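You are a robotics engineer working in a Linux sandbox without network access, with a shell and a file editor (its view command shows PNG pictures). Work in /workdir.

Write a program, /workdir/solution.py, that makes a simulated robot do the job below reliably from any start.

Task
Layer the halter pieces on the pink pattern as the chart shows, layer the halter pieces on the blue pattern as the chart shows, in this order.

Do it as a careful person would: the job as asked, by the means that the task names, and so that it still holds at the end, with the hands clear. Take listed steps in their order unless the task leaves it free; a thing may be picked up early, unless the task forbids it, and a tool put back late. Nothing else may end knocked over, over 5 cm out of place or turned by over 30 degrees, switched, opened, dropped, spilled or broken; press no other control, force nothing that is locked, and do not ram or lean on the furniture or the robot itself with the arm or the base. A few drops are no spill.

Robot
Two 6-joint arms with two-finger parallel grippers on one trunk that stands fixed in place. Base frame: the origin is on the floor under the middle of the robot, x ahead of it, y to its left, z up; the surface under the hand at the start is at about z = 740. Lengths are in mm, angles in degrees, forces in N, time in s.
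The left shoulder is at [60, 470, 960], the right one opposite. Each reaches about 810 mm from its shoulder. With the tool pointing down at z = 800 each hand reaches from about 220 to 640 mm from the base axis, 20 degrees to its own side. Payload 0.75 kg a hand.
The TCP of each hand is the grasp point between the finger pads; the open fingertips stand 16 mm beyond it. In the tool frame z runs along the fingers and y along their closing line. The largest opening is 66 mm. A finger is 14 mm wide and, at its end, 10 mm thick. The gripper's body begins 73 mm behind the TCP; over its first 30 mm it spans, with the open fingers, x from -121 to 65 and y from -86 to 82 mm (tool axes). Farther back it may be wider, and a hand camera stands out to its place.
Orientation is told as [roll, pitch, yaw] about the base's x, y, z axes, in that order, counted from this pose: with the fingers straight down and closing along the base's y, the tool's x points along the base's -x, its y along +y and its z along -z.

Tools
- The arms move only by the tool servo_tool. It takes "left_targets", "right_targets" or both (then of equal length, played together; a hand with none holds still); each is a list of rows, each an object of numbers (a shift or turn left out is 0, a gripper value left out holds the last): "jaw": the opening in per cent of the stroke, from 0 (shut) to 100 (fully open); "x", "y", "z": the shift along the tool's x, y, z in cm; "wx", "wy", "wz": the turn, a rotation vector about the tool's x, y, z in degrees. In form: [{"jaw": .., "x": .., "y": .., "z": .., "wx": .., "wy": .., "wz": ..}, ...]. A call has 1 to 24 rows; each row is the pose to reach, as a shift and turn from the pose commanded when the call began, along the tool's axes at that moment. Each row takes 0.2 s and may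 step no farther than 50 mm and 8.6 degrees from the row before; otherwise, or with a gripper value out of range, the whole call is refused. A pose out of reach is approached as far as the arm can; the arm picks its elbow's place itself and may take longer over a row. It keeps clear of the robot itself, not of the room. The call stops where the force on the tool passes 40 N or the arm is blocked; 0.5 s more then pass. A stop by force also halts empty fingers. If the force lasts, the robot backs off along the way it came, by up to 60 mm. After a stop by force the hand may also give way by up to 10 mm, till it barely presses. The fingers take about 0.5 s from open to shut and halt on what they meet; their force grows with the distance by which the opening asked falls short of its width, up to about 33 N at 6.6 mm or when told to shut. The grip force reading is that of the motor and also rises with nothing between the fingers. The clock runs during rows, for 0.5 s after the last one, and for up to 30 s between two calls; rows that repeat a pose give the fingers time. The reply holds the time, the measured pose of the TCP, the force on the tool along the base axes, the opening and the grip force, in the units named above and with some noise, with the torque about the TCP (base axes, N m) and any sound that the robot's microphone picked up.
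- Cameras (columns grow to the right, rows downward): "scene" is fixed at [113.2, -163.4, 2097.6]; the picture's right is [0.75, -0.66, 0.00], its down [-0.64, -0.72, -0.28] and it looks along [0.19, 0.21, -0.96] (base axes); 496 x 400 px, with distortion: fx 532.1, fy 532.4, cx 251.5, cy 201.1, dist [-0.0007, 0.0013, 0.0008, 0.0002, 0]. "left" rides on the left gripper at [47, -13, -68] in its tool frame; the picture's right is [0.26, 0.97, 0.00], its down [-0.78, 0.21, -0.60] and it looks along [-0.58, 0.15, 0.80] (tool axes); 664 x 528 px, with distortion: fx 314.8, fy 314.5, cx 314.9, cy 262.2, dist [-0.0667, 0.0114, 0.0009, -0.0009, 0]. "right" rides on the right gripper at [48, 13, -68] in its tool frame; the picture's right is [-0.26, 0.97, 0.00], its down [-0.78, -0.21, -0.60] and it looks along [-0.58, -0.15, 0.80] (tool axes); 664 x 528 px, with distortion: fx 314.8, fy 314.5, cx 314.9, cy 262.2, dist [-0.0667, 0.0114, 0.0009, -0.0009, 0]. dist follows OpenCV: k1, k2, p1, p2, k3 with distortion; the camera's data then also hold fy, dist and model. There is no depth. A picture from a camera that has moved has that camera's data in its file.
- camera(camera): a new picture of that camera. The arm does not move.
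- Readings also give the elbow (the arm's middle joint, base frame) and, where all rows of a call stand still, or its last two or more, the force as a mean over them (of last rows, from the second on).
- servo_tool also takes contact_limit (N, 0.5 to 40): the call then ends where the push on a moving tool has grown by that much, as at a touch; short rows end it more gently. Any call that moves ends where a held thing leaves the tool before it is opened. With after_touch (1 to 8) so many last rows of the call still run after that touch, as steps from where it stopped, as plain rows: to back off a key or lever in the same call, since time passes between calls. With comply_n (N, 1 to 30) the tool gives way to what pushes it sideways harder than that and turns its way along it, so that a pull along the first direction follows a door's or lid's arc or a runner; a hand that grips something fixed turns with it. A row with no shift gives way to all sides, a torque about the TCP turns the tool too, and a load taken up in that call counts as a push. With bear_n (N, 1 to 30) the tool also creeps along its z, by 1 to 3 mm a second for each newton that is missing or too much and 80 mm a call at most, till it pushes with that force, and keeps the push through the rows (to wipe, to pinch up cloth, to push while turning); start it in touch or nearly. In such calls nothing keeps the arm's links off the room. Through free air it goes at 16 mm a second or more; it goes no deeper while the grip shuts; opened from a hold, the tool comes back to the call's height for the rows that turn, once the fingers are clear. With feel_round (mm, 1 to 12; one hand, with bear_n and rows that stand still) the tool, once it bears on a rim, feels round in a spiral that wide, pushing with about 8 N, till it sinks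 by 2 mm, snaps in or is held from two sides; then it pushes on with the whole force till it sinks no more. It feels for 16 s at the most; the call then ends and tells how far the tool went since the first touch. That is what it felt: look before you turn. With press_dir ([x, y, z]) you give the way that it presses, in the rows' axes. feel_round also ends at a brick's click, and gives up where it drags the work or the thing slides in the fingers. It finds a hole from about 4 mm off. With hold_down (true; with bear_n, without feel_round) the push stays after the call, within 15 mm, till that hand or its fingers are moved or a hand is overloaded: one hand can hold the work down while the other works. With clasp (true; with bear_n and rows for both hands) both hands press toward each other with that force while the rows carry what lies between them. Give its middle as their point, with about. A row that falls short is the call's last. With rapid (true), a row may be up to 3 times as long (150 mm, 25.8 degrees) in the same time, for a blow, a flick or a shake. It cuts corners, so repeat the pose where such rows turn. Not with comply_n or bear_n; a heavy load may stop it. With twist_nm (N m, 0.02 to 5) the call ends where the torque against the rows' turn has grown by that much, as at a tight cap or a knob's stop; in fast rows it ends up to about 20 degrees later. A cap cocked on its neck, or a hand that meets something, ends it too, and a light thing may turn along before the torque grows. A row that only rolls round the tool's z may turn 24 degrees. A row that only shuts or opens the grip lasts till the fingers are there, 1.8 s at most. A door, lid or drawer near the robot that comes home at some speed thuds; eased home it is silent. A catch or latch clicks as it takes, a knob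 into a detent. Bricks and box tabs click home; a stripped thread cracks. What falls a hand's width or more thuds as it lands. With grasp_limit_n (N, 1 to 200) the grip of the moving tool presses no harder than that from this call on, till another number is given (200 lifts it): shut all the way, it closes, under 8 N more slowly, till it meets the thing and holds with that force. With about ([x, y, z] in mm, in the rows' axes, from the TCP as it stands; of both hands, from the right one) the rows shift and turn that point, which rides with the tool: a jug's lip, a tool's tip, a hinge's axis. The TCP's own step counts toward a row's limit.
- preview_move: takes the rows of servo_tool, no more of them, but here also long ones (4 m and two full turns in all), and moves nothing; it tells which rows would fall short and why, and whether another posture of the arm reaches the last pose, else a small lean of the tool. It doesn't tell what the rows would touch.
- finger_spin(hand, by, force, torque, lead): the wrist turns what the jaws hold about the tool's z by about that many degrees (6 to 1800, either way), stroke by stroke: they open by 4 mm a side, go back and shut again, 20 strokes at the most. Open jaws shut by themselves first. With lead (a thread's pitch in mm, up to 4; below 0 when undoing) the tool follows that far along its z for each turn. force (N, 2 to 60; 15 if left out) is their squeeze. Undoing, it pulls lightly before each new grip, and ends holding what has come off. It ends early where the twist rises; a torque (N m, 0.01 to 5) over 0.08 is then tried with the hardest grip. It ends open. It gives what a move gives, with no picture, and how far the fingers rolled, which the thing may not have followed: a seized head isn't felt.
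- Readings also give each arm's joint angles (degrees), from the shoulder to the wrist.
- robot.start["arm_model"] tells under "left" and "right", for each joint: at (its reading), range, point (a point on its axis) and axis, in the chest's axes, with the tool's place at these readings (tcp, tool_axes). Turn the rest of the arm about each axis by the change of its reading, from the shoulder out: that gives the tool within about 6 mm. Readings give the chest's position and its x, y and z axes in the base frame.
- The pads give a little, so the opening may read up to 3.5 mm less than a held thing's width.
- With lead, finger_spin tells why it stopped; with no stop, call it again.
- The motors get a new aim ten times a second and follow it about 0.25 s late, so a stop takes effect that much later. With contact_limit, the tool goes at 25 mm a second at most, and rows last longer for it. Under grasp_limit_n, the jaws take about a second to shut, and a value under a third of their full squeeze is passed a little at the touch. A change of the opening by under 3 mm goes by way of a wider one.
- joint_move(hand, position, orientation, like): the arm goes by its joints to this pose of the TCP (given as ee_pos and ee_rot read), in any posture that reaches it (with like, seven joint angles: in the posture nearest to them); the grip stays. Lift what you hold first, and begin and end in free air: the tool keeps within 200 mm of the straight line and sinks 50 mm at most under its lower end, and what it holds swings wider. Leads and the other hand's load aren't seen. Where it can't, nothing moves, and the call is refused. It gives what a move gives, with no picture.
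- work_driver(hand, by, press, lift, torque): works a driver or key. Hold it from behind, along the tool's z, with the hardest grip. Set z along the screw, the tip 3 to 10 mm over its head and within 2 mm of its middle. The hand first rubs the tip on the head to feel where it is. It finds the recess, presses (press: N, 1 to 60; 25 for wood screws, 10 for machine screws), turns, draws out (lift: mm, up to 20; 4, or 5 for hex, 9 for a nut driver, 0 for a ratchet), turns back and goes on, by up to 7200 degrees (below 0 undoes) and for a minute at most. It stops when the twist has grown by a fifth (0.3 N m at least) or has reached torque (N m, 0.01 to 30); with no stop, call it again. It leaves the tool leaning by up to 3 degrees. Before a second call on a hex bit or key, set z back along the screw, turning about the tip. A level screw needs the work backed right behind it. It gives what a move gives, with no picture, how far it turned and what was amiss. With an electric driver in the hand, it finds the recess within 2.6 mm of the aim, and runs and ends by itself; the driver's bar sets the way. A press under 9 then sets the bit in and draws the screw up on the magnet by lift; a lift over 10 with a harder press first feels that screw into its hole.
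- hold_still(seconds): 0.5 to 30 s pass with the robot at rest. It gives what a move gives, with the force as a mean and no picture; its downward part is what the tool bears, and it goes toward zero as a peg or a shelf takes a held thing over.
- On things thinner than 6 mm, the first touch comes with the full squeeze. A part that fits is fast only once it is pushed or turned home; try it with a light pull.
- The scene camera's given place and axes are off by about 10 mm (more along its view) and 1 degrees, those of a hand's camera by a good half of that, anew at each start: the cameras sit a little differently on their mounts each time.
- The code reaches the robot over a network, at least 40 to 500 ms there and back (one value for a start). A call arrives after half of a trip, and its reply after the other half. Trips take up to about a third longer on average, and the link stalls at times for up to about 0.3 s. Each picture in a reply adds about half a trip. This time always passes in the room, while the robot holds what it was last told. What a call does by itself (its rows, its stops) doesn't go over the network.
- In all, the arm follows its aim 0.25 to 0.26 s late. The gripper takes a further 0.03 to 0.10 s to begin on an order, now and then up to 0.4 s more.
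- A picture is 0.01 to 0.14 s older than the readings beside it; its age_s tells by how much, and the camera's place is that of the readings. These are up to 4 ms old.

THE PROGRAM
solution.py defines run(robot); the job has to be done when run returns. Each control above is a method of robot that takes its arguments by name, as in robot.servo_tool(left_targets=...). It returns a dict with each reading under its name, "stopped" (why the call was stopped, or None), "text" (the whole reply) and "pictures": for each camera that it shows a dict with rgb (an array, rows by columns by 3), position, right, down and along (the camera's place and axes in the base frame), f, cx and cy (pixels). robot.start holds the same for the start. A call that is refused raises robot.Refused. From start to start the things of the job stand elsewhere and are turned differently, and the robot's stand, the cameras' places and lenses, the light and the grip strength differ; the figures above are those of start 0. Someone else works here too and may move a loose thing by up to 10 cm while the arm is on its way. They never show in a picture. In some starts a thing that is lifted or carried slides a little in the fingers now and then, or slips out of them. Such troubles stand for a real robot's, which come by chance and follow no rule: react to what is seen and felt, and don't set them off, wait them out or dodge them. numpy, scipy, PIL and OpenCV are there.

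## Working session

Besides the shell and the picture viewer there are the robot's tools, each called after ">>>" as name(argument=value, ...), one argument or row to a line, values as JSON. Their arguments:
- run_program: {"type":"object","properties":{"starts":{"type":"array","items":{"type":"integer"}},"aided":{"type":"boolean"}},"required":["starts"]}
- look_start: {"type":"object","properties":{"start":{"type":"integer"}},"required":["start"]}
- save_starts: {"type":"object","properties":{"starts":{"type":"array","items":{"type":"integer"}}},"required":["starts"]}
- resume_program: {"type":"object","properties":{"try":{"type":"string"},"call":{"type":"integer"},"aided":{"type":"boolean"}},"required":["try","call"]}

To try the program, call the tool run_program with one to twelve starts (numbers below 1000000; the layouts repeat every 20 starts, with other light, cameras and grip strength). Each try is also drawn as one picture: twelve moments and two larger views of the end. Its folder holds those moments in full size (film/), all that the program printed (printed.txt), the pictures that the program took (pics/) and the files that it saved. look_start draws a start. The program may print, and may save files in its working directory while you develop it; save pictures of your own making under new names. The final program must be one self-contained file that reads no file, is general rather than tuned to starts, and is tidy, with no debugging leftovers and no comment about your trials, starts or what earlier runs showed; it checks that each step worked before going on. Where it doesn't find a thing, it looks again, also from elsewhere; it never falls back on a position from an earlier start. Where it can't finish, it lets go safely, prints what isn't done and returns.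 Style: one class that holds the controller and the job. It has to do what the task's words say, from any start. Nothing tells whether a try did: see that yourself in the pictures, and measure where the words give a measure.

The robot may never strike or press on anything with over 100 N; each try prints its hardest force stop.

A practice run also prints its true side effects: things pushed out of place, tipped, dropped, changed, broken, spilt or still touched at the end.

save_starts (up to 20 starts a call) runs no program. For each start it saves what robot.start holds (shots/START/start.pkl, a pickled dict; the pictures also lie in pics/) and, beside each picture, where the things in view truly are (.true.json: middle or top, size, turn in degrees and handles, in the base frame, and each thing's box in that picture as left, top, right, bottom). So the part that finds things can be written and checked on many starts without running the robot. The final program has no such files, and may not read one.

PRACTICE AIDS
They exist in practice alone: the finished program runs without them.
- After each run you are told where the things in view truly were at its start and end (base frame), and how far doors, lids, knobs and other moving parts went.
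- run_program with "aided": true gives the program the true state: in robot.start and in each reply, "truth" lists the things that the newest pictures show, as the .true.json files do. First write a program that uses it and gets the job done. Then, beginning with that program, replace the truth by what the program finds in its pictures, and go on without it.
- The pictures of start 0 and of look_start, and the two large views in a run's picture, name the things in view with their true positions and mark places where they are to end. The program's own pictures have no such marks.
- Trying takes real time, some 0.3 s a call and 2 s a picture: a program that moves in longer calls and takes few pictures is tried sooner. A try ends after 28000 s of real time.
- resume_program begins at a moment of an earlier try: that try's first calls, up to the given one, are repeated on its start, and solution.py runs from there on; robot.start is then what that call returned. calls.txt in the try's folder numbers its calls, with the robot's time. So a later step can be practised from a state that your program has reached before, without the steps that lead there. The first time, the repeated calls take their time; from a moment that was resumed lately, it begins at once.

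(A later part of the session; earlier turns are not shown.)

```bash
cd /workdir && grep -h -A1 "cupheld" runs/02*/log.txt | cut -c1-200; grep -h -B2 "RESULT.*\(mesh\|lining\)" runs/025*/log.txt | cut -c1-220 | head -60
```

```text
  cupheld [2.6 5.4] -1.6 f 0.56 0.82
RESULT pink cup True [-8.1  3.5] -1.0 f 0.95 1.00 true [-4.  3.] top 786.0 t899
--
  cupheld [4.  3.2] 0.3 f 0.63 0.86
RESULT pink cup True [-3.5  3.9] -0.0 f 0.95 1.00 true [1. 3.] top 786.0 t412
--
  cupheld [ 2.1 -5. ] -1.3 f 0.63 0.89
RESULT blue cup True [-1.5 -3. ] -0.3 f 0.95 1.00 true [ 2. -2.] top 786.0 t847
--
  cupheld [2.8 5.9] -1.8 f 0.63 0.91
RESULT pink cup True [-2.2  2.8] -0.1 f 0.95 1.00 true [2. 2.] top 786.0 t410
  steer -60/-2.4/+5 f70,100 | -26/-3.8/-11 f53,67 | -20/-0.3/+23 f32,40 | -10/+0.7/-2 f54,68 | -3/+0.8/-1 f49,65 | -1/+0.8/+0 f45,65
  held [-1.2  0.6] -0.3 worst 1.8
RESULT pink lining False [-0.3  5.5] -2.3 f 0.56 0.65 true [-2.  9.] top 775.0 t338
--
  steer -53/-0.7/+7 f46,82 | -29/+0.2/-3 f49,66 | -19/+0.4/-6 f77,77 | -8/-0.6/+2 f70,98 | -4/-1.3/-0 f70,92 | -1/-1.4/+0 f64,91
  held [-0.9 -0.6] 0.9 worst 2.7
RESULT pink lining True [0.1 0.8] -1.6 f 0.82 1.00 true [0. 1.] top 759.0 t244
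--
  steer -50/-0.9/+11 f45,99 | -31/+0.5/+2 f51,84 | -19/+0.4/-5 f43,82 | -9/-0.1/-10 f58,85 | -1/-0.3/-1 f47,91 | 0/-1.1/-3 f61,93 | 2/-2.0/-1 f61,93
  held [ 2.  -1.7] 0.4 worst 3.1
RESULT pink lining True [1.5 0.5] 0.4 f 0.55 0.73 true [-5. -2.] top 783.0 t264
--
  steer -46/+0.4/+11 f42,91 | -31/-1.7/-2 f55,84 | -20/-1.8/+6 f49,77 | -12/-1.4/+14 f54,77 | 1/-1.5/-7 f52,84 | 0/-1.1/+2 f55,77 | -0/-1.2/+2 f55,77
  held [-0.  -0.2] 1.4 worst 2.4
RESULT pink lining True [ 4.  -2.1] -2.1 f 0.58 0.94 true [ 2. -3.] top 783.0 t422
--
  steer -54/+1.2/+6 f39,75 | -28/-1.2/-6 f56,82 | -22/-0.3/+6 f56,76 | -7/-1.0/+0 f85,91 | -4/-1.1/+2 f67,95 | 1/-1.2/-4 f75,99 | 1/-1.5/+2 f66,94
  held [ 0.8 -0.2] 1.6 worst 3.1
RESULT pink lining True [3.7 1.3] -1.1 f 0.91 1.00 true [4. 2.] top 760.0 t257
--
  steer -45/+2.0/+12 f39,68 | -29/-0.1/-10 f54,69 | -20/+0.2/+1 f47,69 | -10/-0.7/-4 f59,80 | -5/-1.2/-1 f56,75 | 0/-0.5/+2 f51,79 | 4/+0.1/-1 f46,92
  held [ 3.6 -0.4] -0.6 worst 3.1
RESULT pink lining True [ 1.9 -4.2] -1.6 f 0.79 1.00 true [ 1. -4.] top 777.0 t360
--
  steer -54/-0.6/+6 f55,90 | -35/-1.7/-1 f56,81 | -15/+0.9/+7 f62,87 | -7/-2.5/-13 f56,85 | -6/-2.0/+2 f62,80 | -3/-1.8/+3 f62,85 | 4/-2.6/-12 f68,99
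  held [ 3.4 -6.3] -4.7 worst 3.1
RESULT pink lining False [ 4.4 -0.9] -4.1 f 0.78 1.00 true [3. 0.] top 784.0 t240
--
  steer -53/+1.7/+13 f57,94 | -27/+1.0/-13 f55,73 | -22/+2.8/-3 f54,81 | -7/+2.7/-23 f58,85 | -3/+4.3/+2 f54,71 | -3/+5.1/+2 f59,71 | -3/+5.6/+4 f56,81
  held [-3.   5.2] -0.6 worst 3.1
RESULT pink lining True [-2.3 -1. ] -0.4 f 0.56 0.69 true [-5.  0.] top 778.0 t355
--
  steer -45/-0.8/+14 f53,100 | -30/-2.9/-8 f54,87 | -21/-1.0/+18 f53,86 | -6/+0.2/-1 f68,95 | -3/+0.1/+2 f69,97 | 1/-0.5/-1 f62,98
  held [ 0.9 -0.6] -0.2 worst 1.3
RESULT pink lining True [0.1 0.4] -1.4 f 0.77 1.00 true [0. 1.] top 760.0 t224
--
  steer -49/-0.9/+9 f54,97 | -34/-1.4/+1 f55,81 | -17/-1.3/+4 f51,86 | -12/-0.2/+12 f60,95 | 0/-0.9/-7 f72,99 | -1/-1.0/+4 f59,82 | 4/-0.8/-3 f74,100
  held [ 4.1 -1.8] -1.3 worst 3.1
RESULT pink lining True [ 6.4 -0. ] -0.9 f 0.81 1.00 true [5. 1.] top 785.0 t272
```

```bash
cd /workdir && cat runs/028_start0/log.txt | cut -c1-200; cat dev/mont.py; cat dev/crop.py; cat tmp/cv.py
```

```text
survey 60 [8, 7] [array([0., 0.]), array([0., 0.])] gold2 mesh2 lini2 cup2 pink1 blue1
 see pink l [363.9 294.7] -0.0 fit 0.74 1.00 t60
 see glitter l [364.7 467.6] -179.9 fit 0.85 1.00 t66
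  tow flip l corner 0 facing -1 bend 48.0 cost 115 to [413.8 507. ] 48.1
  pinch l [-9.7 -2.8] h 0.1 pitch 0.0 skew 0.0 o 2.0 lands 2 stops 1
  release miss [-2.   0.8 -2.7] o 1.9
 see plain l [426.4 519.9] 46.6 fit 0.90 1.00 t112
  tow home l corner -1 facing 1 bend -46.6 cost 83 to [363.9 294.7] -0.0
  pinch l [-7.7  1.6] h 0.6 pitch 0.0 skew 0.0 o 1.6 lands 1 stops 1
  release miss [0.2 1.9 0.5] o 1.6
RESULT pink gold False [ 0.9 -2.7] 1.7 f 0.28 0.47 true [-1. -3.] top 771.0 axle [2.3 1.5] corner [2.2 5.1] t151
PAT [[-5, -3], [-3, -11], [13, -5]] top 771 pat [-0.4  0.8] 
   touch r 350 5.5/10 5.3/12 5.1/14 [-0.1 -0.3]
   stroke c2 roll 48 side 1 want [-12.9   5.3] hand [-9.8  4.2] +0.7/4 +0.9/3 +0.8/3
PAT [[-13, -3], [-9, -3], [-4, -1]] top 764 pat [ 2.2 -1.1] got [-14.9   3.6]
   touch r 386 5.6/8 5.6/8 5.6/8 5.5/9 5.5/10 5.8/12 [ 3.6 -1.1]
   stroke c0 roll 48 side 1 want [12.6  2.9] hand [7.4 1.6] -0.5/5 -0.4/5 -0.5/5
PAT [[-1, 2], [2, -1], [8, 2]] top 764 pat [-2.  -1.2] got [9.4 3.3]
   touch r 344 6.6/14 6.7/14 6.7/14 6.5/14 6.5/17 6.7/19 [ 2.  -1.3]
   stroke c2 roll 48 side -1 want [-7.5 -2.1] hand [-3.9 -2.5] -0.2/2 -0.2/3 -0.1/3
PAT [[-6, -4], [-2, -6], [1, -4]] top 763 pat [0.2 1. ] got [-6.9 -3.9]
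   touch r 391 5.3/5 4.3/6 4.3/7 4.1/11 [2.  0.3]
   stroke c0 roll 48 side 1 want [6.2 4.4] hand [0.7 0.6] +0.1/2 +0.4/4 +0.3/7
HANG
import sys,cv2,numpy as np,glob,os
# usage: mont.py out cols scale files...
out,cols,scale=sys.argv[1],int(sys.argv[2]),float(sys.argv[3])
ims=[]
for f in sys.argv[4:]:
    a=cv2.imread(f)
    if 'left' in os.path.basename(f) or 'right' in os.path.basename(f): a=cv2.rotate(a,cv2.ROTATE_180)
    a=cv2.resize(a,(int(664*scale),int(528*scale)),interpolation=cv2.INTER_AREA if scale<1 else cv2.INTER_CUBIC)
    cv2.putText(a,os.path.basename(f)[:-4],(4,16),0,0.5,(0,255,255),1)
    ims.append(a)
while len(ims)%cols: ims.append(np.zeros_like(ims[0]))
cv2.imwrite(out,np.vstack([np.hstack(ims[i:i+cols]) for i in range(0,len(ims),cols)]))
import sys,cv2,numpy as np,os
# crop.py out cols scale x0 y0 x1 y1 files   (crop after rotating)
out,cols,scale=sys.argv[1],int(sys.argv[2]),float(sys.argv[3]); x0,y0,x1,y1=map(int,sys.argv[4:8]); ims=[]
for f in sys.argv[8:]:
    a=cv2.imread(f)
    if 'left' in os.path.basename(f) or 'right' in os.path.basename(f): a=cv2.rotate(a,cv2.ROTATE_180)
    a=cv2.resize(a[y0:y1,x0:x1],None,fx=scale,fy=scale,interpolation=cv2.INTER_AREA if scale<1 else cv2.INTER_CUBIC)
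    a=(255*(a/255.)**0.8).astype(np.uint8)
    cv2.putText(a,f.split('/')[-2][4:].replace('start','s')+' '+os.path.basename(f)[2:-4],(4,14),0,0.45,(0,255,255),1); ims.append(a)
while len(ims)%cols: ims.append(np.zeros_like(ims[0]))
cv2.imwrite(out,np.vstack([np.hstack(ims[i:i+cols]) for i in range(0,len(ims),cols)]))
import sys, pickle, cv2, numpy as np; sys.path[:0]=['/workdir/dev']
import final as m
from types import SimpleNamespace as NS
np.set_printoptions(precision=1, suppress=True, linewidth=170)
def load(f):
    d=pickle.load(open(f[:-4]+'.pkl','rb')); pic=dict(d['pic'],rgb=cv2.imread(f[:-4]+'.png')[:,:,::-1].copy())
    st=pickle.load(open('/workdir/shots/0/start.pkl','rb'))
    J=m.HalterJob(NS(start=st)); arm=J.arms[d['hand']]; arm.expected[21:]=d['shift']
    return J, J.view_of(arm,pic,d['place'],d['axes']), d
def top(J,view,centre,z,half=110,k=2):
    g=np.arange(half,-half,-1/k); cells=centre+np.stack(np.meshgrid(g,g,indexing='ij'),-1)
    px,_=J.pixels_of(view,m.raised(cells,z)); im=m.sample(view.picture['rgb'][:,:,::-1].copy(),px)
    return im, lambda p: tuple(np.rint((half-(p-centre))[::-1]*k).astype(int).tolist())
if __name__=='__main__':
    ims=[]
    for f in sys.argv[2:]:
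        J,view,d=load(f); pose=d['stacks']['pink']['pose']; z=m.PATTERN_Z+1.4
        c,fit=J.find_corners(view,'plain',pose,z); im,to=top(J,view,m.placed(m.CENTROID,pose)+[12,0],z,105,1.6)
        for p in m.placed(m.TIPS,pose): cv2.drawMarker(im,to(p),(255,0,0),cv2.MARKER_CROSS,7)
        if c is not None:
            for p in c: cv2.circle(im,to(p),2,(0,0,255),-1)
            print(f[-36:], (c-m.placed(m.TIPS,pose)).round(1).tolist(), round(fit,2))
        ims.append(im)
    while len(ims)%4: ims.append(ims[0]*0)
    cv2.imwrite(sys.argv[1],np.vstack([np.hstack(ims[i:i+4]) for i in range(0,len(ims),4)]))
```

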